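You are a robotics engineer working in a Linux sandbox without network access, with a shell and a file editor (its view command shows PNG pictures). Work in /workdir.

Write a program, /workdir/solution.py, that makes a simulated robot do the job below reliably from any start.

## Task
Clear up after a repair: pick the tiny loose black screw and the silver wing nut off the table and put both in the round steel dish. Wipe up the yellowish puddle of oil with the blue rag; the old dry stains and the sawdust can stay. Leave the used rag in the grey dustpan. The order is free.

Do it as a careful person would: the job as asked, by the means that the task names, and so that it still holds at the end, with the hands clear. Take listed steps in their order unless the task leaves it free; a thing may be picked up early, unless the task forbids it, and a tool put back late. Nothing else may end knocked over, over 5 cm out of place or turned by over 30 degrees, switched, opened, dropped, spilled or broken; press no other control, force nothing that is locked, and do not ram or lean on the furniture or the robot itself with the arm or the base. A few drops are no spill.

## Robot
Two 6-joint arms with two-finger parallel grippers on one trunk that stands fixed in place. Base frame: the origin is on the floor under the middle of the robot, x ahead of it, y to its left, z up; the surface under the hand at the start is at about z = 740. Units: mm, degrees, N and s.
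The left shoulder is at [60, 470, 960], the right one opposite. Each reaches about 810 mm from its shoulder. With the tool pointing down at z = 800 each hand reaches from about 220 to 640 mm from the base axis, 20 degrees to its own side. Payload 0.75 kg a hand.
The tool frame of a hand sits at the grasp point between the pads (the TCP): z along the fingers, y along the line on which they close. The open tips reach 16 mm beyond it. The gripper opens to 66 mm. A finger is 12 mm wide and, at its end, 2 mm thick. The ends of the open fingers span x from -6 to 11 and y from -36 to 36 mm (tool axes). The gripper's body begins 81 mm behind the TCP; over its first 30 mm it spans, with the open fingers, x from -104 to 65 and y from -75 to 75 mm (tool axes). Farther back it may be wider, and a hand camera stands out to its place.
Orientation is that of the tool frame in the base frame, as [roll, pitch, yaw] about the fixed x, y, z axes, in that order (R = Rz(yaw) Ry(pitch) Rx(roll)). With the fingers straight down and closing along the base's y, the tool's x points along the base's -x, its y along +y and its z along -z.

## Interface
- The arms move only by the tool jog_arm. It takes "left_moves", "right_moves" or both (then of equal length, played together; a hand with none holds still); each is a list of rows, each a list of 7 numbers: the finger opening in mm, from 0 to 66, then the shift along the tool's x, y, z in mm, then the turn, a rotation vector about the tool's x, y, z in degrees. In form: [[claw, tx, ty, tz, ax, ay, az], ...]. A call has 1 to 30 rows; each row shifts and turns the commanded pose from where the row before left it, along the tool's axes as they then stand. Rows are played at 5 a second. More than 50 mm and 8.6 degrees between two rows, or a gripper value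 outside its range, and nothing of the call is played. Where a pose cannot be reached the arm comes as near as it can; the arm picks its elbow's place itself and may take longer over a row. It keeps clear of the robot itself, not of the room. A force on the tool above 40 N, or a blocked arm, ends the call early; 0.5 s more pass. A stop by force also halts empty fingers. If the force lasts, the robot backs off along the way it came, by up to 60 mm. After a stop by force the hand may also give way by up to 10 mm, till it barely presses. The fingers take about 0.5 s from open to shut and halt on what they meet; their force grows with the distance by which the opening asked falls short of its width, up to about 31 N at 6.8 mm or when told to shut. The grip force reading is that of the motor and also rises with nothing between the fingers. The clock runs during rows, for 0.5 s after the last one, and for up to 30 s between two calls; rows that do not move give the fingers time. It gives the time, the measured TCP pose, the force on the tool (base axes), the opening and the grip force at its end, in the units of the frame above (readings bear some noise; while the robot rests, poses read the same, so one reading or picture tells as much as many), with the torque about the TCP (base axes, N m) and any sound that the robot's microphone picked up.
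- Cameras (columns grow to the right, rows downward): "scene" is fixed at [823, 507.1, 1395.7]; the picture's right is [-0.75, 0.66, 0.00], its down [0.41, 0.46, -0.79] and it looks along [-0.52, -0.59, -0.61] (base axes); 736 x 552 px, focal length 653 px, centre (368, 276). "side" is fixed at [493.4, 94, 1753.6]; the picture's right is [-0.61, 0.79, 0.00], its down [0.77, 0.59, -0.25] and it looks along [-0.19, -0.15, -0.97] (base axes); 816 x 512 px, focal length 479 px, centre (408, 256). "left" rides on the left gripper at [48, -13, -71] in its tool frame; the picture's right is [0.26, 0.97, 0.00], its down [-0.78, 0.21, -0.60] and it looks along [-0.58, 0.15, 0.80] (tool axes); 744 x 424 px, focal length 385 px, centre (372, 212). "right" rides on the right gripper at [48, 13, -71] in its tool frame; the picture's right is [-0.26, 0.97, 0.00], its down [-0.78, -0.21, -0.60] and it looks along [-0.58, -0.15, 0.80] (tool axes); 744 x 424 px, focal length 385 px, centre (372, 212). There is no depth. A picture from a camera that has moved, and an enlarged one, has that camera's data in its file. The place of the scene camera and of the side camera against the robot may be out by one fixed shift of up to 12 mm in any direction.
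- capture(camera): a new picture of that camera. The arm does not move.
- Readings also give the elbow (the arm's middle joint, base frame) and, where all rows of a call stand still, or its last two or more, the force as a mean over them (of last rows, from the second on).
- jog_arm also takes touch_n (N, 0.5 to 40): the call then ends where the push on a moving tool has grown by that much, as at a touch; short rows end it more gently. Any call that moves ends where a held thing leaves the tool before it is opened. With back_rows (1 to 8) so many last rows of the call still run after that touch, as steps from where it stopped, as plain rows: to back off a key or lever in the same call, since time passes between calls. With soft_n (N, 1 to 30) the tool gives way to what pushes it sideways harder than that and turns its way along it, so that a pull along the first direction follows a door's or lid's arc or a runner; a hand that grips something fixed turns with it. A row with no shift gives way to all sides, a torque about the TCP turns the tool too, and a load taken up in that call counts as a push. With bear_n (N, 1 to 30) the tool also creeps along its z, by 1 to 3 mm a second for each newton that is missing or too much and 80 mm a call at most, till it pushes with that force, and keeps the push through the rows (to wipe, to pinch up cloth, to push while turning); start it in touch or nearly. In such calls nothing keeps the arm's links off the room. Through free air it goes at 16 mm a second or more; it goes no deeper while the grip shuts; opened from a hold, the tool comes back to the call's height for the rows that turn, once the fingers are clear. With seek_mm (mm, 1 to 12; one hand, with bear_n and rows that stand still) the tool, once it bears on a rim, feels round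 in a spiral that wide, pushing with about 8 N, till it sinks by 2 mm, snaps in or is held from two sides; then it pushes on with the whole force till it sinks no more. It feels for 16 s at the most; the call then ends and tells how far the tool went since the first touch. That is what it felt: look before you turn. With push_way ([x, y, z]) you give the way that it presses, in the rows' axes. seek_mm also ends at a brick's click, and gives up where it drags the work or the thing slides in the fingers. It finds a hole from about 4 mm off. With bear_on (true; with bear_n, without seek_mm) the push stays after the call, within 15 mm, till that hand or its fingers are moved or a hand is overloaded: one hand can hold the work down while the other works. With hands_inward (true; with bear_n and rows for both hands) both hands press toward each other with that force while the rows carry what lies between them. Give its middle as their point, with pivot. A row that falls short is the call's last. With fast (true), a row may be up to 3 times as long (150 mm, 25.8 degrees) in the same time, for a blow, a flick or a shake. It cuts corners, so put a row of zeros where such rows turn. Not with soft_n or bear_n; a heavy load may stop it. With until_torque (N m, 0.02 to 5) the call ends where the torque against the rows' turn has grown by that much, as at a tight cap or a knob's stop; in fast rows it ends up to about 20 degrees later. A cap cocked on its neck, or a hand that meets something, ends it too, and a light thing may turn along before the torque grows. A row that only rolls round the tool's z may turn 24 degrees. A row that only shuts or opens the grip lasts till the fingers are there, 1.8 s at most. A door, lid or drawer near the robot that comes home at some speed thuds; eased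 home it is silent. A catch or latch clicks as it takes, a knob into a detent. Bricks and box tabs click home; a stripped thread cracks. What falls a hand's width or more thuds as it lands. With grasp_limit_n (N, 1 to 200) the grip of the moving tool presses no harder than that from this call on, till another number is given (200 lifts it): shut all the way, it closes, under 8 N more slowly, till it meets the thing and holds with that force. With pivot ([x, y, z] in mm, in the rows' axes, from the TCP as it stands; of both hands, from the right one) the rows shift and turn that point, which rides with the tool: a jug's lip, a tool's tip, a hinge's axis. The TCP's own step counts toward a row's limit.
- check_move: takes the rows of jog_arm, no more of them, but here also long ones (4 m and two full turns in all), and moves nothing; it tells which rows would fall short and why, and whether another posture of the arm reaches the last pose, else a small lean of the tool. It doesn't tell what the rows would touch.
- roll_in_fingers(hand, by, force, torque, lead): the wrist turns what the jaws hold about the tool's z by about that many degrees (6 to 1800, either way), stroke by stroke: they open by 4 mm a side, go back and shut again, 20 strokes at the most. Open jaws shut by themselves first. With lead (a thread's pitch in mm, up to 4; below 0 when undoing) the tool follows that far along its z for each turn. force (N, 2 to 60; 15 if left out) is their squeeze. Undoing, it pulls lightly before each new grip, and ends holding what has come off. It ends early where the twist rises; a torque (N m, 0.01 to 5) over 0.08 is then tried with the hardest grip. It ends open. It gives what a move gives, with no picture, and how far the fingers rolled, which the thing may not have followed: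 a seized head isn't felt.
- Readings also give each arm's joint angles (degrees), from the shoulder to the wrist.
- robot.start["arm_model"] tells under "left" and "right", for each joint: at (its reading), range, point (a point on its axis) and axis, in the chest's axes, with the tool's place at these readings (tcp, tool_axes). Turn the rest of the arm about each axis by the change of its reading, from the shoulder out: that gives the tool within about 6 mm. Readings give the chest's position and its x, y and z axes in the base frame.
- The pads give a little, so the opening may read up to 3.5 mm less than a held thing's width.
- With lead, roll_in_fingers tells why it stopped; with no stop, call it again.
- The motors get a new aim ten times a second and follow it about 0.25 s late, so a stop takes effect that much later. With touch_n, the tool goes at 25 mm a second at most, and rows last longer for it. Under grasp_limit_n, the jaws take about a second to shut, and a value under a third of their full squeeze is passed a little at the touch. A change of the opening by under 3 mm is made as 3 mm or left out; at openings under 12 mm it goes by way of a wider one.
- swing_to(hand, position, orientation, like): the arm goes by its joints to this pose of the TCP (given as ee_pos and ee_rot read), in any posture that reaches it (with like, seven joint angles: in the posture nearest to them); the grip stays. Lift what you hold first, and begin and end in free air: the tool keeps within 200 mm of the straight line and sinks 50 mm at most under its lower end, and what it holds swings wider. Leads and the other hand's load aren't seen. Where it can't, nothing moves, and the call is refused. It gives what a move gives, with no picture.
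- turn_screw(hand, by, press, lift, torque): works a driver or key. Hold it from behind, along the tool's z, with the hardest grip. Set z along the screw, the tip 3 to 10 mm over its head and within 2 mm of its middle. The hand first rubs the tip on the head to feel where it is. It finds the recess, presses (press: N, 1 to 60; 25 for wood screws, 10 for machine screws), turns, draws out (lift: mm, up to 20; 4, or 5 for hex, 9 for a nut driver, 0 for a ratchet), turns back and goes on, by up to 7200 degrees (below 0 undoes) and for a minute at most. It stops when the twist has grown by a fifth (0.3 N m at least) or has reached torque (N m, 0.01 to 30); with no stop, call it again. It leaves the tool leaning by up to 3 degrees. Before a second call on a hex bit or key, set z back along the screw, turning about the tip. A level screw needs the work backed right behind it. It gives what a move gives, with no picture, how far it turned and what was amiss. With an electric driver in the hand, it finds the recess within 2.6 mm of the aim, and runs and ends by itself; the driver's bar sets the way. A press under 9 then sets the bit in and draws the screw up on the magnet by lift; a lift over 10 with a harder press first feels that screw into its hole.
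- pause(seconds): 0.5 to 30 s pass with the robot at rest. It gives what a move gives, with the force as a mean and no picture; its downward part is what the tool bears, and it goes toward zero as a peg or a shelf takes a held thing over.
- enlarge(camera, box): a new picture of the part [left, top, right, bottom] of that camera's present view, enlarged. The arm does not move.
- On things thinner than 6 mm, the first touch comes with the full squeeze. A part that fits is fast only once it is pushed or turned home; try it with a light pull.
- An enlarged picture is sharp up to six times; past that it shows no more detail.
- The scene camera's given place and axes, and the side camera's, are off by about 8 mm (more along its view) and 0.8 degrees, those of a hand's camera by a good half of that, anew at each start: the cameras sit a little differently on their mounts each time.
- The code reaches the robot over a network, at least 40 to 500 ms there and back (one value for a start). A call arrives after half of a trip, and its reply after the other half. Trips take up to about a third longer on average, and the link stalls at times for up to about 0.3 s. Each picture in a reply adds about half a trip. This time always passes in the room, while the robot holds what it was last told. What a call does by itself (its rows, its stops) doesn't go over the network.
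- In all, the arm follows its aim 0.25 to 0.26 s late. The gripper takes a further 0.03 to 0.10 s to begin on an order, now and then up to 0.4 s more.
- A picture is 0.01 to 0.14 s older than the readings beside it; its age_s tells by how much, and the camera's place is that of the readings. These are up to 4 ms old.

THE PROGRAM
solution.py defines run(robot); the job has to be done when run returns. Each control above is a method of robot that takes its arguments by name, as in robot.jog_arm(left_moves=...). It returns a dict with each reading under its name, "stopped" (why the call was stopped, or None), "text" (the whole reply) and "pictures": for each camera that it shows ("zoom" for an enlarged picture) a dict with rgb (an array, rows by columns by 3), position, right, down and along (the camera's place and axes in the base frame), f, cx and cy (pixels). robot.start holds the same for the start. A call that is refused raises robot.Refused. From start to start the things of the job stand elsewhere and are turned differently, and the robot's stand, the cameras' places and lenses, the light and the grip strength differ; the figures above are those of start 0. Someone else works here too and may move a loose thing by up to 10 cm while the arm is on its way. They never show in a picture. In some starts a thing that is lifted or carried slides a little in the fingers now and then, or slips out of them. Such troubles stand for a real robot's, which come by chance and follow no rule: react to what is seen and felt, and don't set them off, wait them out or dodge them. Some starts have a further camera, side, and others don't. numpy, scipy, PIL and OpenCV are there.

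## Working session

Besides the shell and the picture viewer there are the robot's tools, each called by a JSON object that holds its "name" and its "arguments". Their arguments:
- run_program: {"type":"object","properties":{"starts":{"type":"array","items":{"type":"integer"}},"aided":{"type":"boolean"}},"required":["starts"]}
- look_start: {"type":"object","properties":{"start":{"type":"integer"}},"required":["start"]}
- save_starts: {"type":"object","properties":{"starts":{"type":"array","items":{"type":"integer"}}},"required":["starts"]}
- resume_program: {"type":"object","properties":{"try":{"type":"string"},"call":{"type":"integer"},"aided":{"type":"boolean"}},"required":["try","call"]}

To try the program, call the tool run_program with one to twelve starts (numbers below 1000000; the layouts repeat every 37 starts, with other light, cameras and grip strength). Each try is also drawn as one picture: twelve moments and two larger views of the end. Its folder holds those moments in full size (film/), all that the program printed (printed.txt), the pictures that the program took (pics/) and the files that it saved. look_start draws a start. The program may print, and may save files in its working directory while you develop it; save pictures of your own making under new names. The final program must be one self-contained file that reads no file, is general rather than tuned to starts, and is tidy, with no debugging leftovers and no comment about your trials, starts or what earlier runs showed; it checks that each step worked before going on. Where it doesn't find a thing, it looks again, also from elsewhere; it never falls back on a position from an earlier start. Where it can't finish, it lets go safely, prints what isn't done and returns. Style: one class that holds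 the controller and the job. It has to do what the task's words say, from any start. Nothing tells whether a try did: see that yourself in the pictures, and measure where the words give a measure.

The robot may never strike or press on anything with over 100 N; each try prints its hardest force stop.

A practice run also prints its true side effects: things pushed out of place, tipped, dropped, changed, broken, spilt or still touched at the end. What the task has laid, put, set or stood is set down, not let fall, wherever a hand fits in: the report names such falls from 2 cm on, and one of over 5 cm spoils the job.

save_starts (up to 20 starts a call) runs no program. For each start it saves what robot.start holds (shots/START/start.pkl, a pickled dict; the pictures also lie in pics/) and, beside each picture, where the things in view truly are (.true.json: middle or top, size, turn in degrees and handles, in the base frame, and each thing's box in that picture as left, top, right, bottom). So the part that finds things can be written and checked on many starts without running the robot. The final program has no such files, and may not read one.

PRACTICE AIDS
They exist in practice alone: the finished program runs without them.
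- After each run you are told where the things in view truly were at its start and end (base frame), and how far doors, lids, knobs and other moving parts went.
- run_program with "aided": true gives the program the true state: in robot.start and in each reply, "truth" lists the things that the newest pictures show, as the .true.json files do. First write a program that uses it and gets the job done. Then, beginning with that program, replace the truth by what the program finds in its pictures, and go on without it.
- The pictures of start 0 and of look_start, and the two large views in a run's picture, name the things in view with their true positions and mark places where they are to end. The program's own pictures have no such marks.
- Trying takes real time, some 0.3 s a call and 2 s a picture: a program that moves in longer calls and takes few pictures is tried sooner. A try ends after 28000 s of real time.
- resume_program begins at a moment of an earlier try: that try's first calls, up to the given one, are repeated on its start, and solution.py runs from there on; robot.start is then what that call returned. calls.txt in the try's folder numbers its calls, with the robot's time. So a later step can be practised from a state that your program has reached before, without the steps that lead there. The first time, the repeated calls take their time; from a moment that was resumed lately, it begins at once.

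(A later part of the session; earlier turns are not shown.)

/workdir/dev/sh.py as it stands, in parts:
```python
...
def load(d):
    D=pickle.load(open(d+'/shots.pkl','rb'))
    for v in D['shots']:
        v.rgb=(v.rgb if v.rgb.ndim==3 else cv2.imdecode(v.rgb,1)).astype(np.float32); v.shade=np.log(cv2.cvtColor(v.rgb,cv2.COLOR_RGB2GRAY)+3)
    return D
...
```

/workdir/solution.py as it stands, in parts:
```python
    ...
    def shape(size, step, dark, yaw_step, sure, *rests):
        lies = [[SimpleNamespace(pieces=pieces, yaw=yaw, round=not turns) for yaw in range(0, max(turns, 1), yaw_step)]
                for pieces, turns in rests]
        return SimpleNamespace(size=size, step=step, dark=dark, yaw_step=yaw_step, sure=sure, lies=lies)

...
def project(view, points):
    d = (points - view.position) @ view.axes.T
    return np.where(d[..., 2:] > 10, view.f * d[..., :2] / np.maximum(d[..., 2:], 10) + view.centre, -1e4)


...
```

View /workdir/view/c.png

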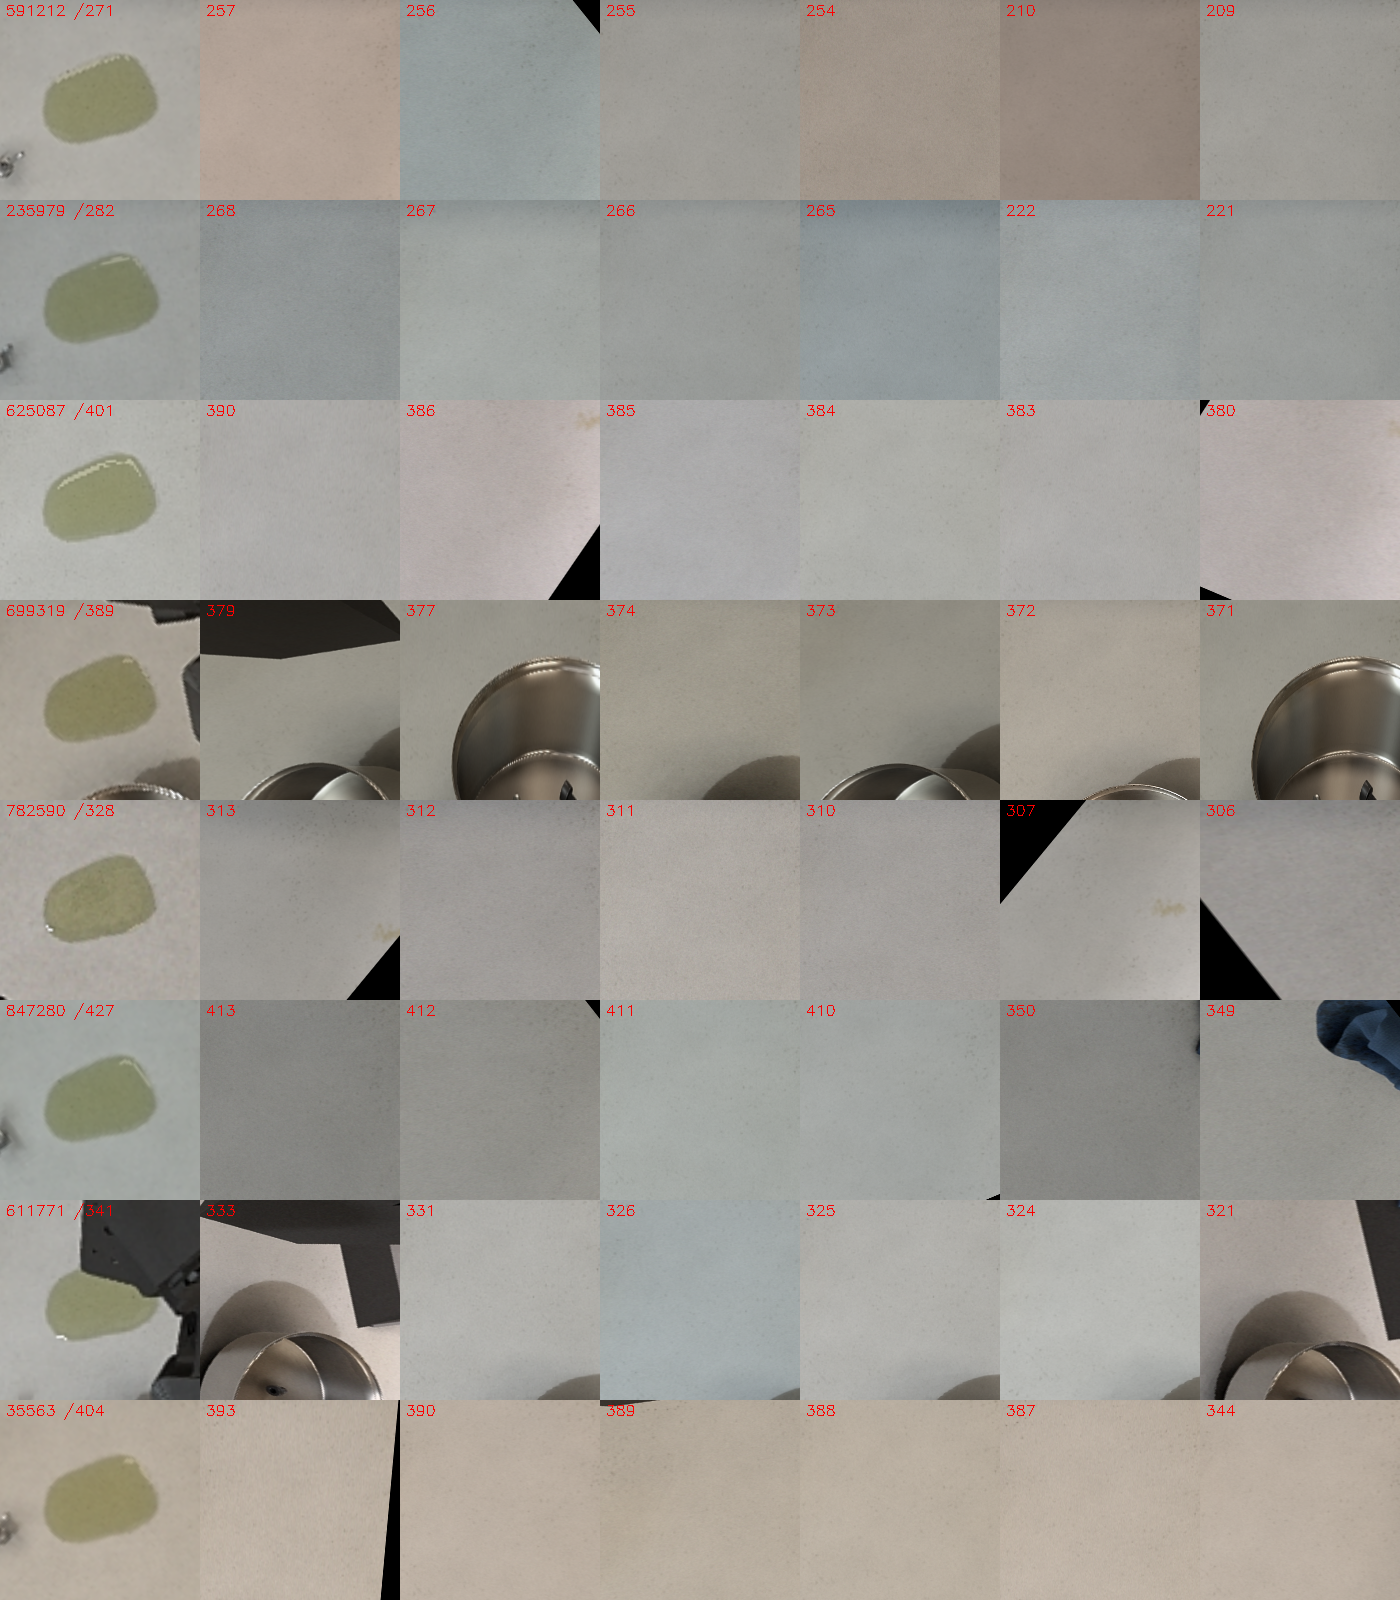

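View /workdir/view/a.png

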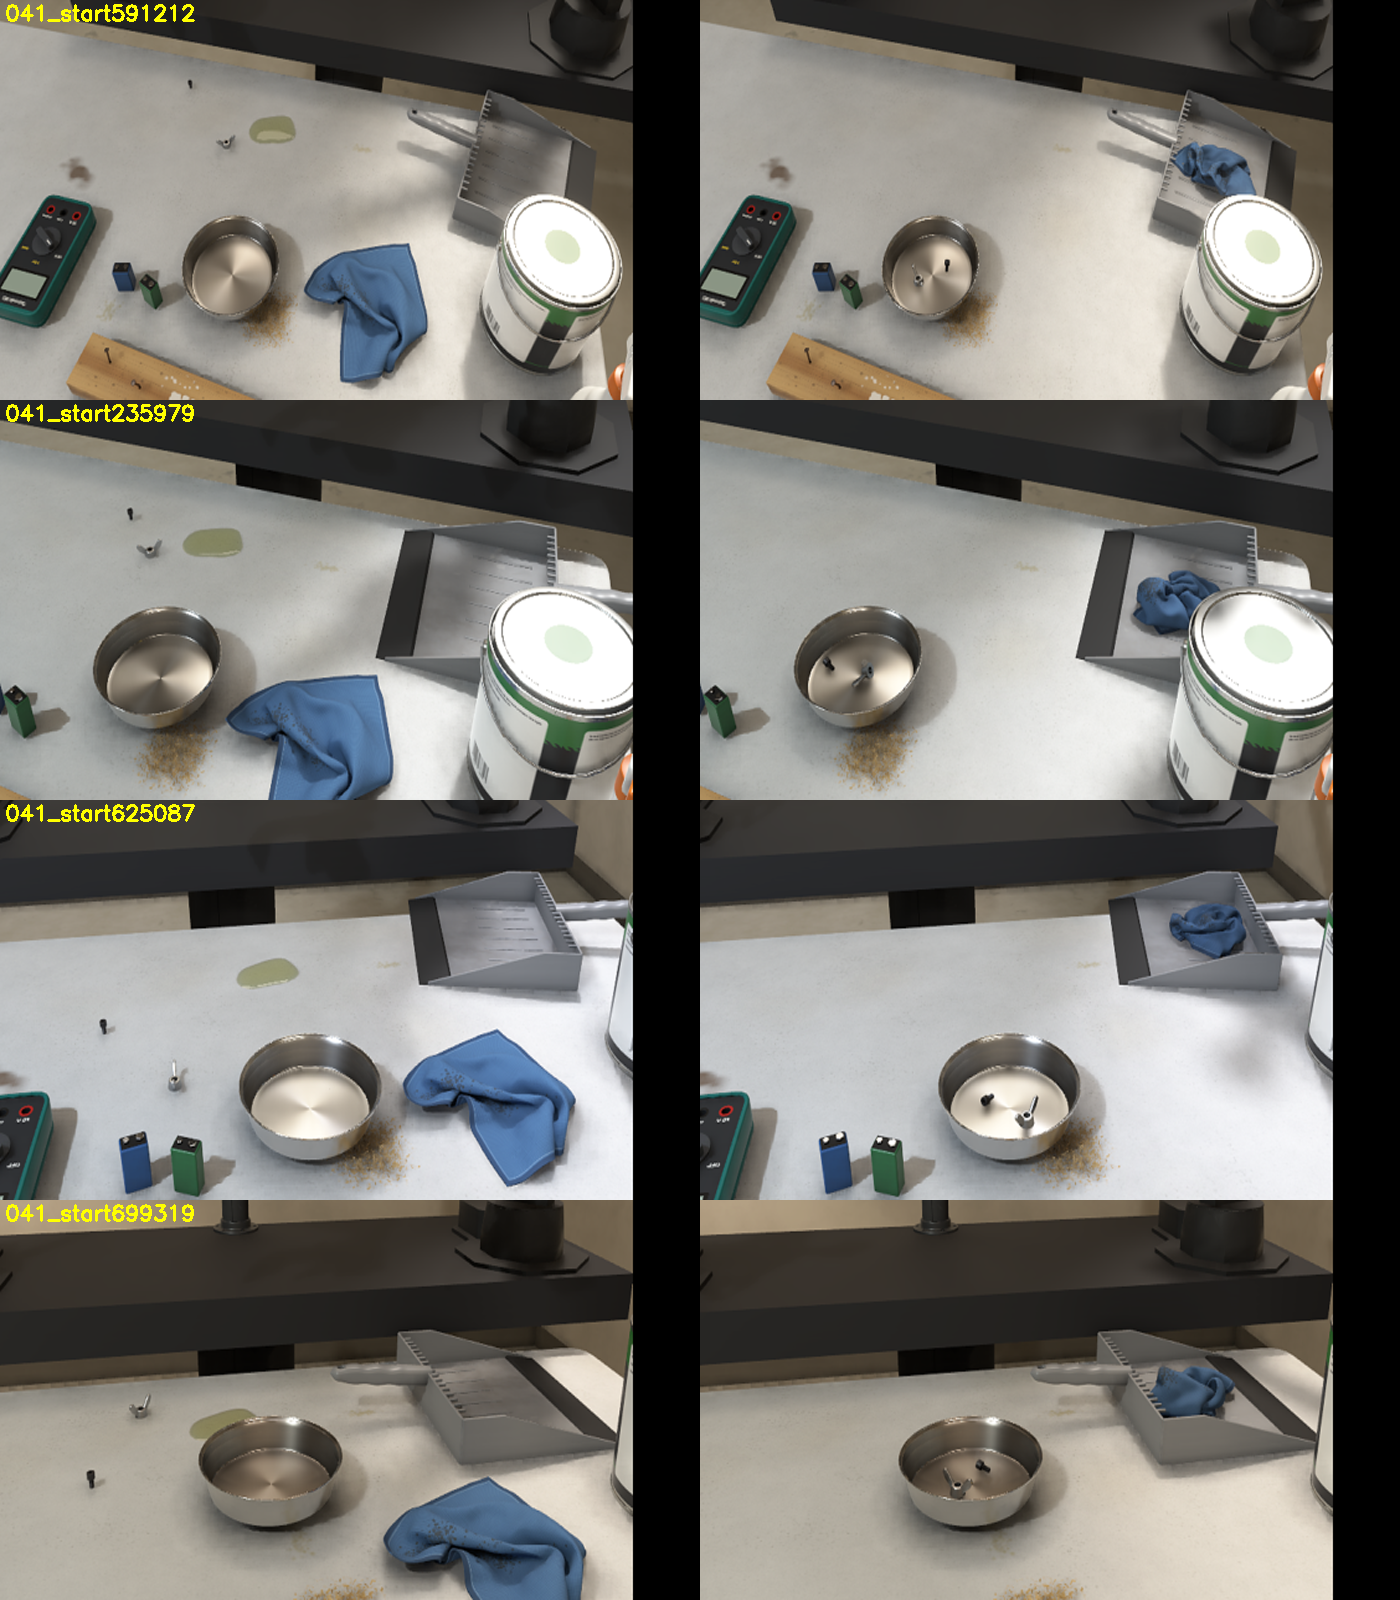

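View /workdir/view/b.png

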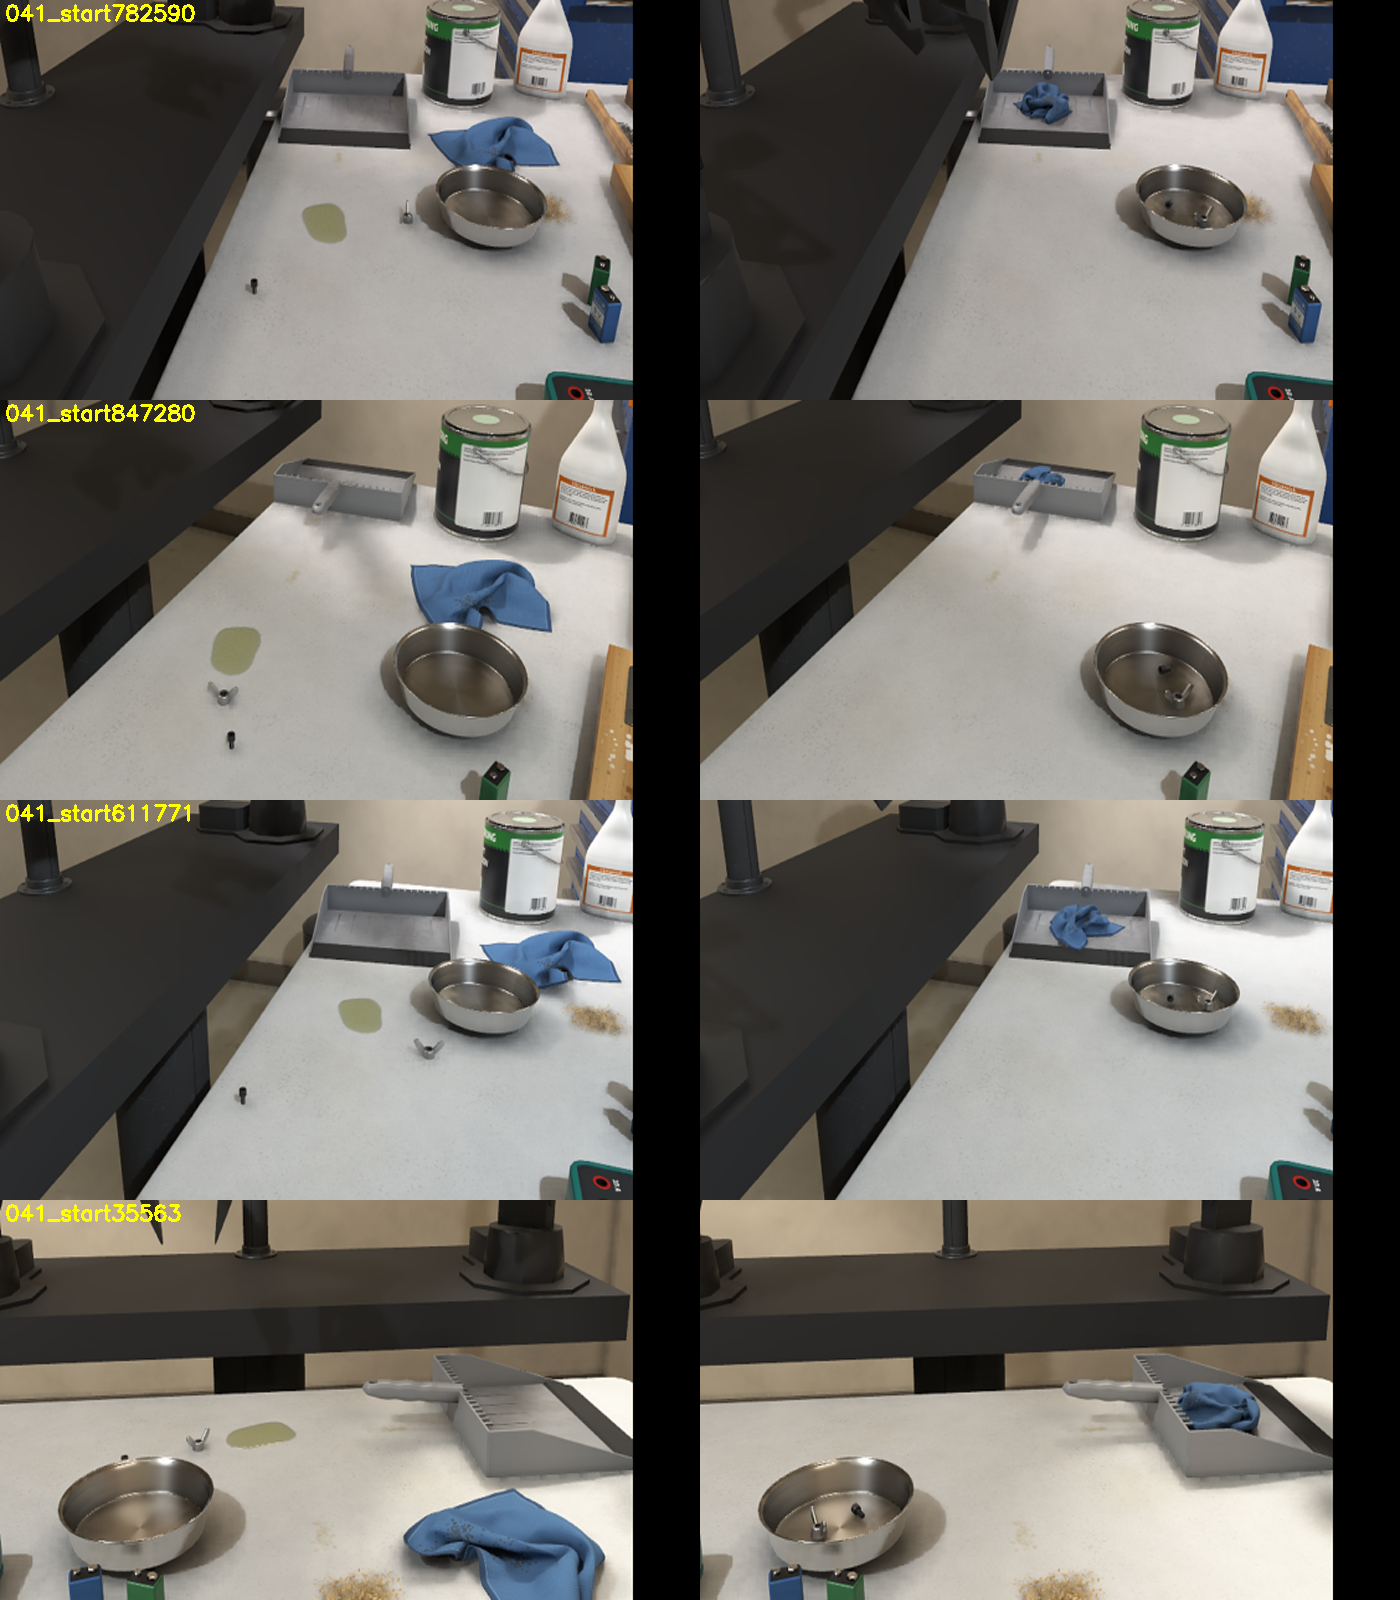

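View /workdir/view/d.png

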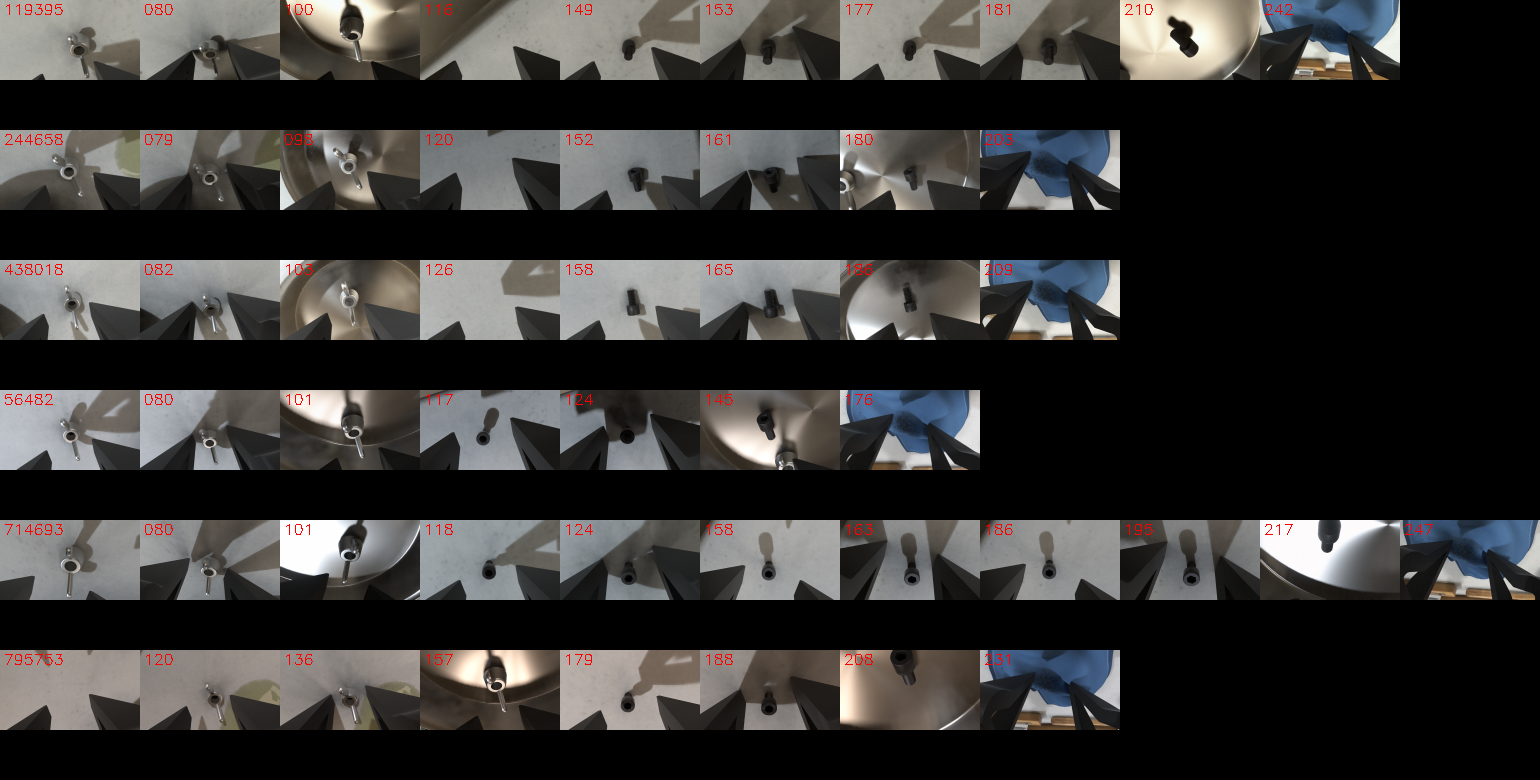

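View /workdir/view/e.png

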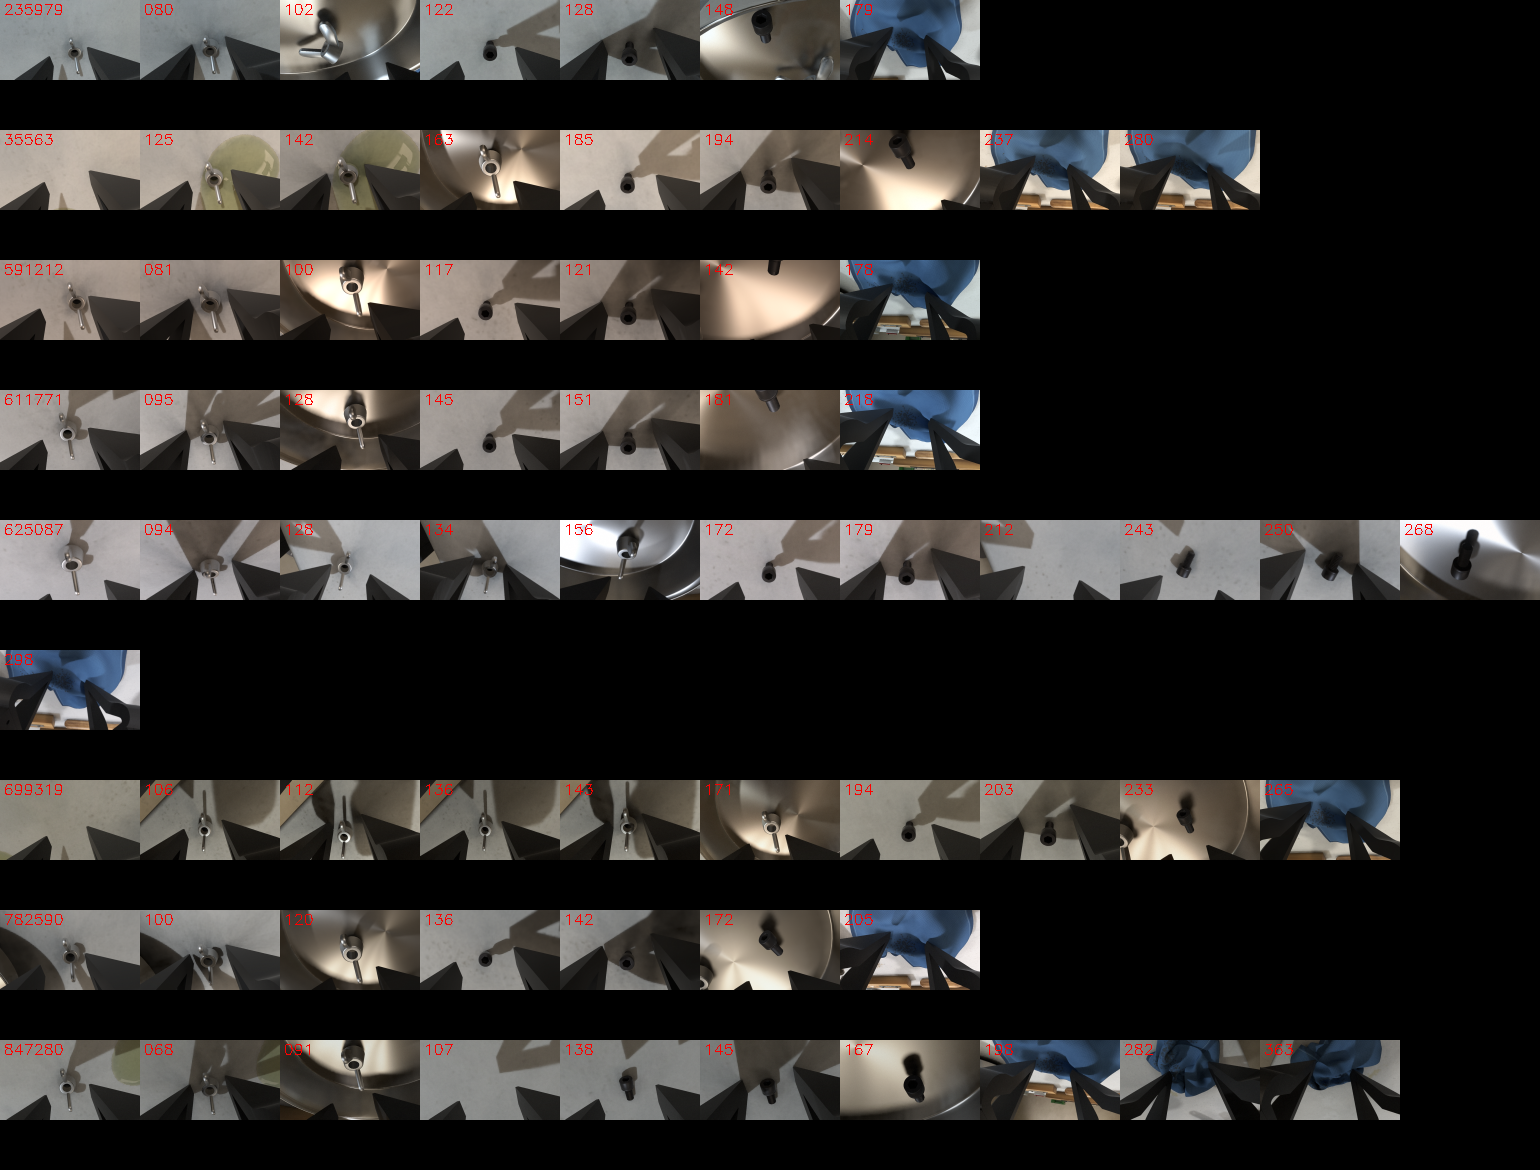

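View /workdir/runs/041_start847280/film.png

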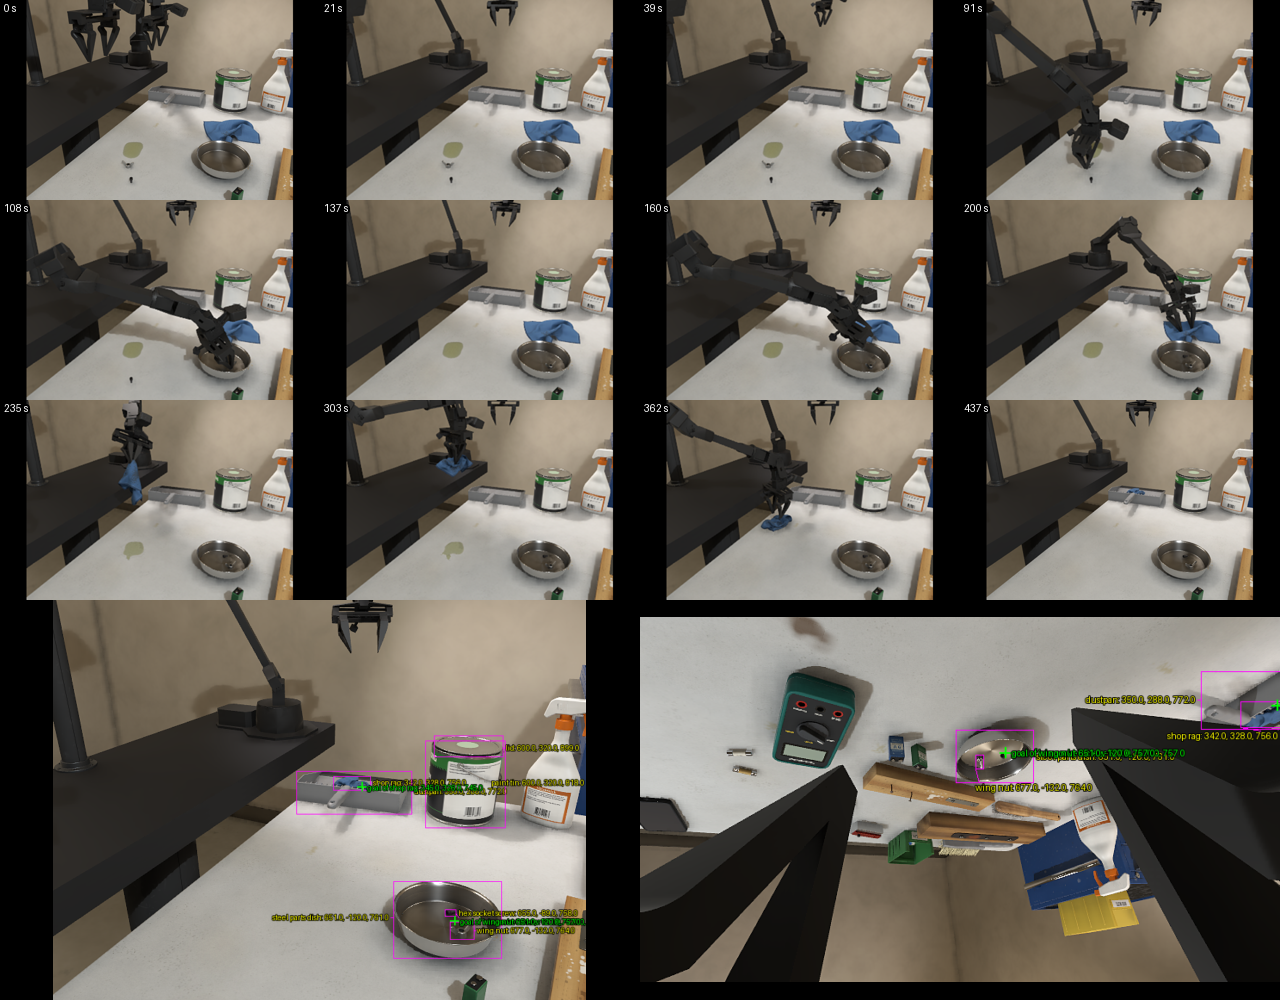

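```bash
cd /workdir; export OMP_NUM_THREADS=1 OPENBLAS_NUM_THREADS=1; python - <<'EOF'
import glob,json,cv2,numpy as np
rows=[]
for s,a,b in ((35563,225,330),(847280,190,400)):
    fs=[f for f in sorted(glob.glob(f'runs/041_start{s}/pics/*.png')) if a<=int(f.split('/')[-1][:3])<=b]
    P=json.load(open(f'runs/041_start{s}/pics/000_scene.json'))['position']
    fs=[f for f in fs if np.allclose(json.load(open(f[:-4]+'.json'))['position'],P,atol=1)]
    fs=[fs[int(i)] for i in np.linspace(0,len(fs)-1,min(len(fs),24))]; ims=[]
    for f in fs:
        im=cv2.imread(f); k=min(190/im.shape[1],150/im.shape[0]); im=cv2.resize(im,None,fx=k,fy=k,interpolation=cv2.INTER_AREA); t=np.zeros((150,190,3),np.uint8); t[:im.shape[0],:im.shape[1]]=im[:150,:190]
        cv2.putText(t,'%d/%s'%(s,f.split('/')[-1][:3]),(3,14),0,.45,(0,0,255),1); ims.append(t)
    ims+=[0*ims[0]]*(-len(ims)%8); rows+=[np.hstack(ims[i:i+8]) for i in range(0,len(ims),8)]
cv2.imwrite('view/a.png',np.vstack(rows))
EOF
cmp solution.py dev/core_v7.py && cmp solution.py runs/041_start35563/solution.py && echo same; grep -n -E 'open\(|pickle|truth|start [0-9]|TODO|debug' solution.py; grep -n 'print(' solution.py
```

```text
same
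1242:            print(f'The step {step.__name__} broke off: {error!r}')
1254:        print('Not done: ' + '; '.join(self.undone()) + '.' if self.undone() else 'Done.')
```

View /workdir/view/a.png

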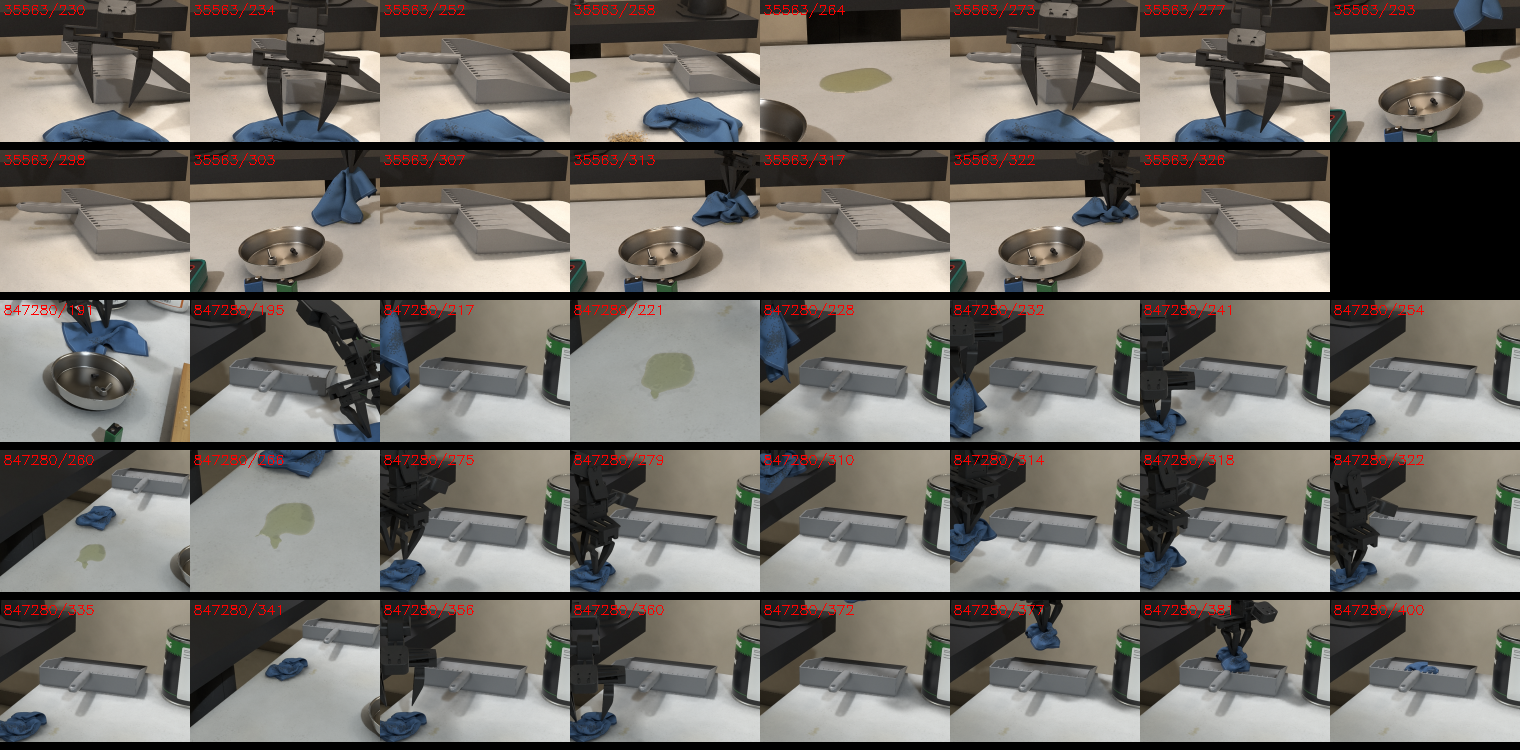

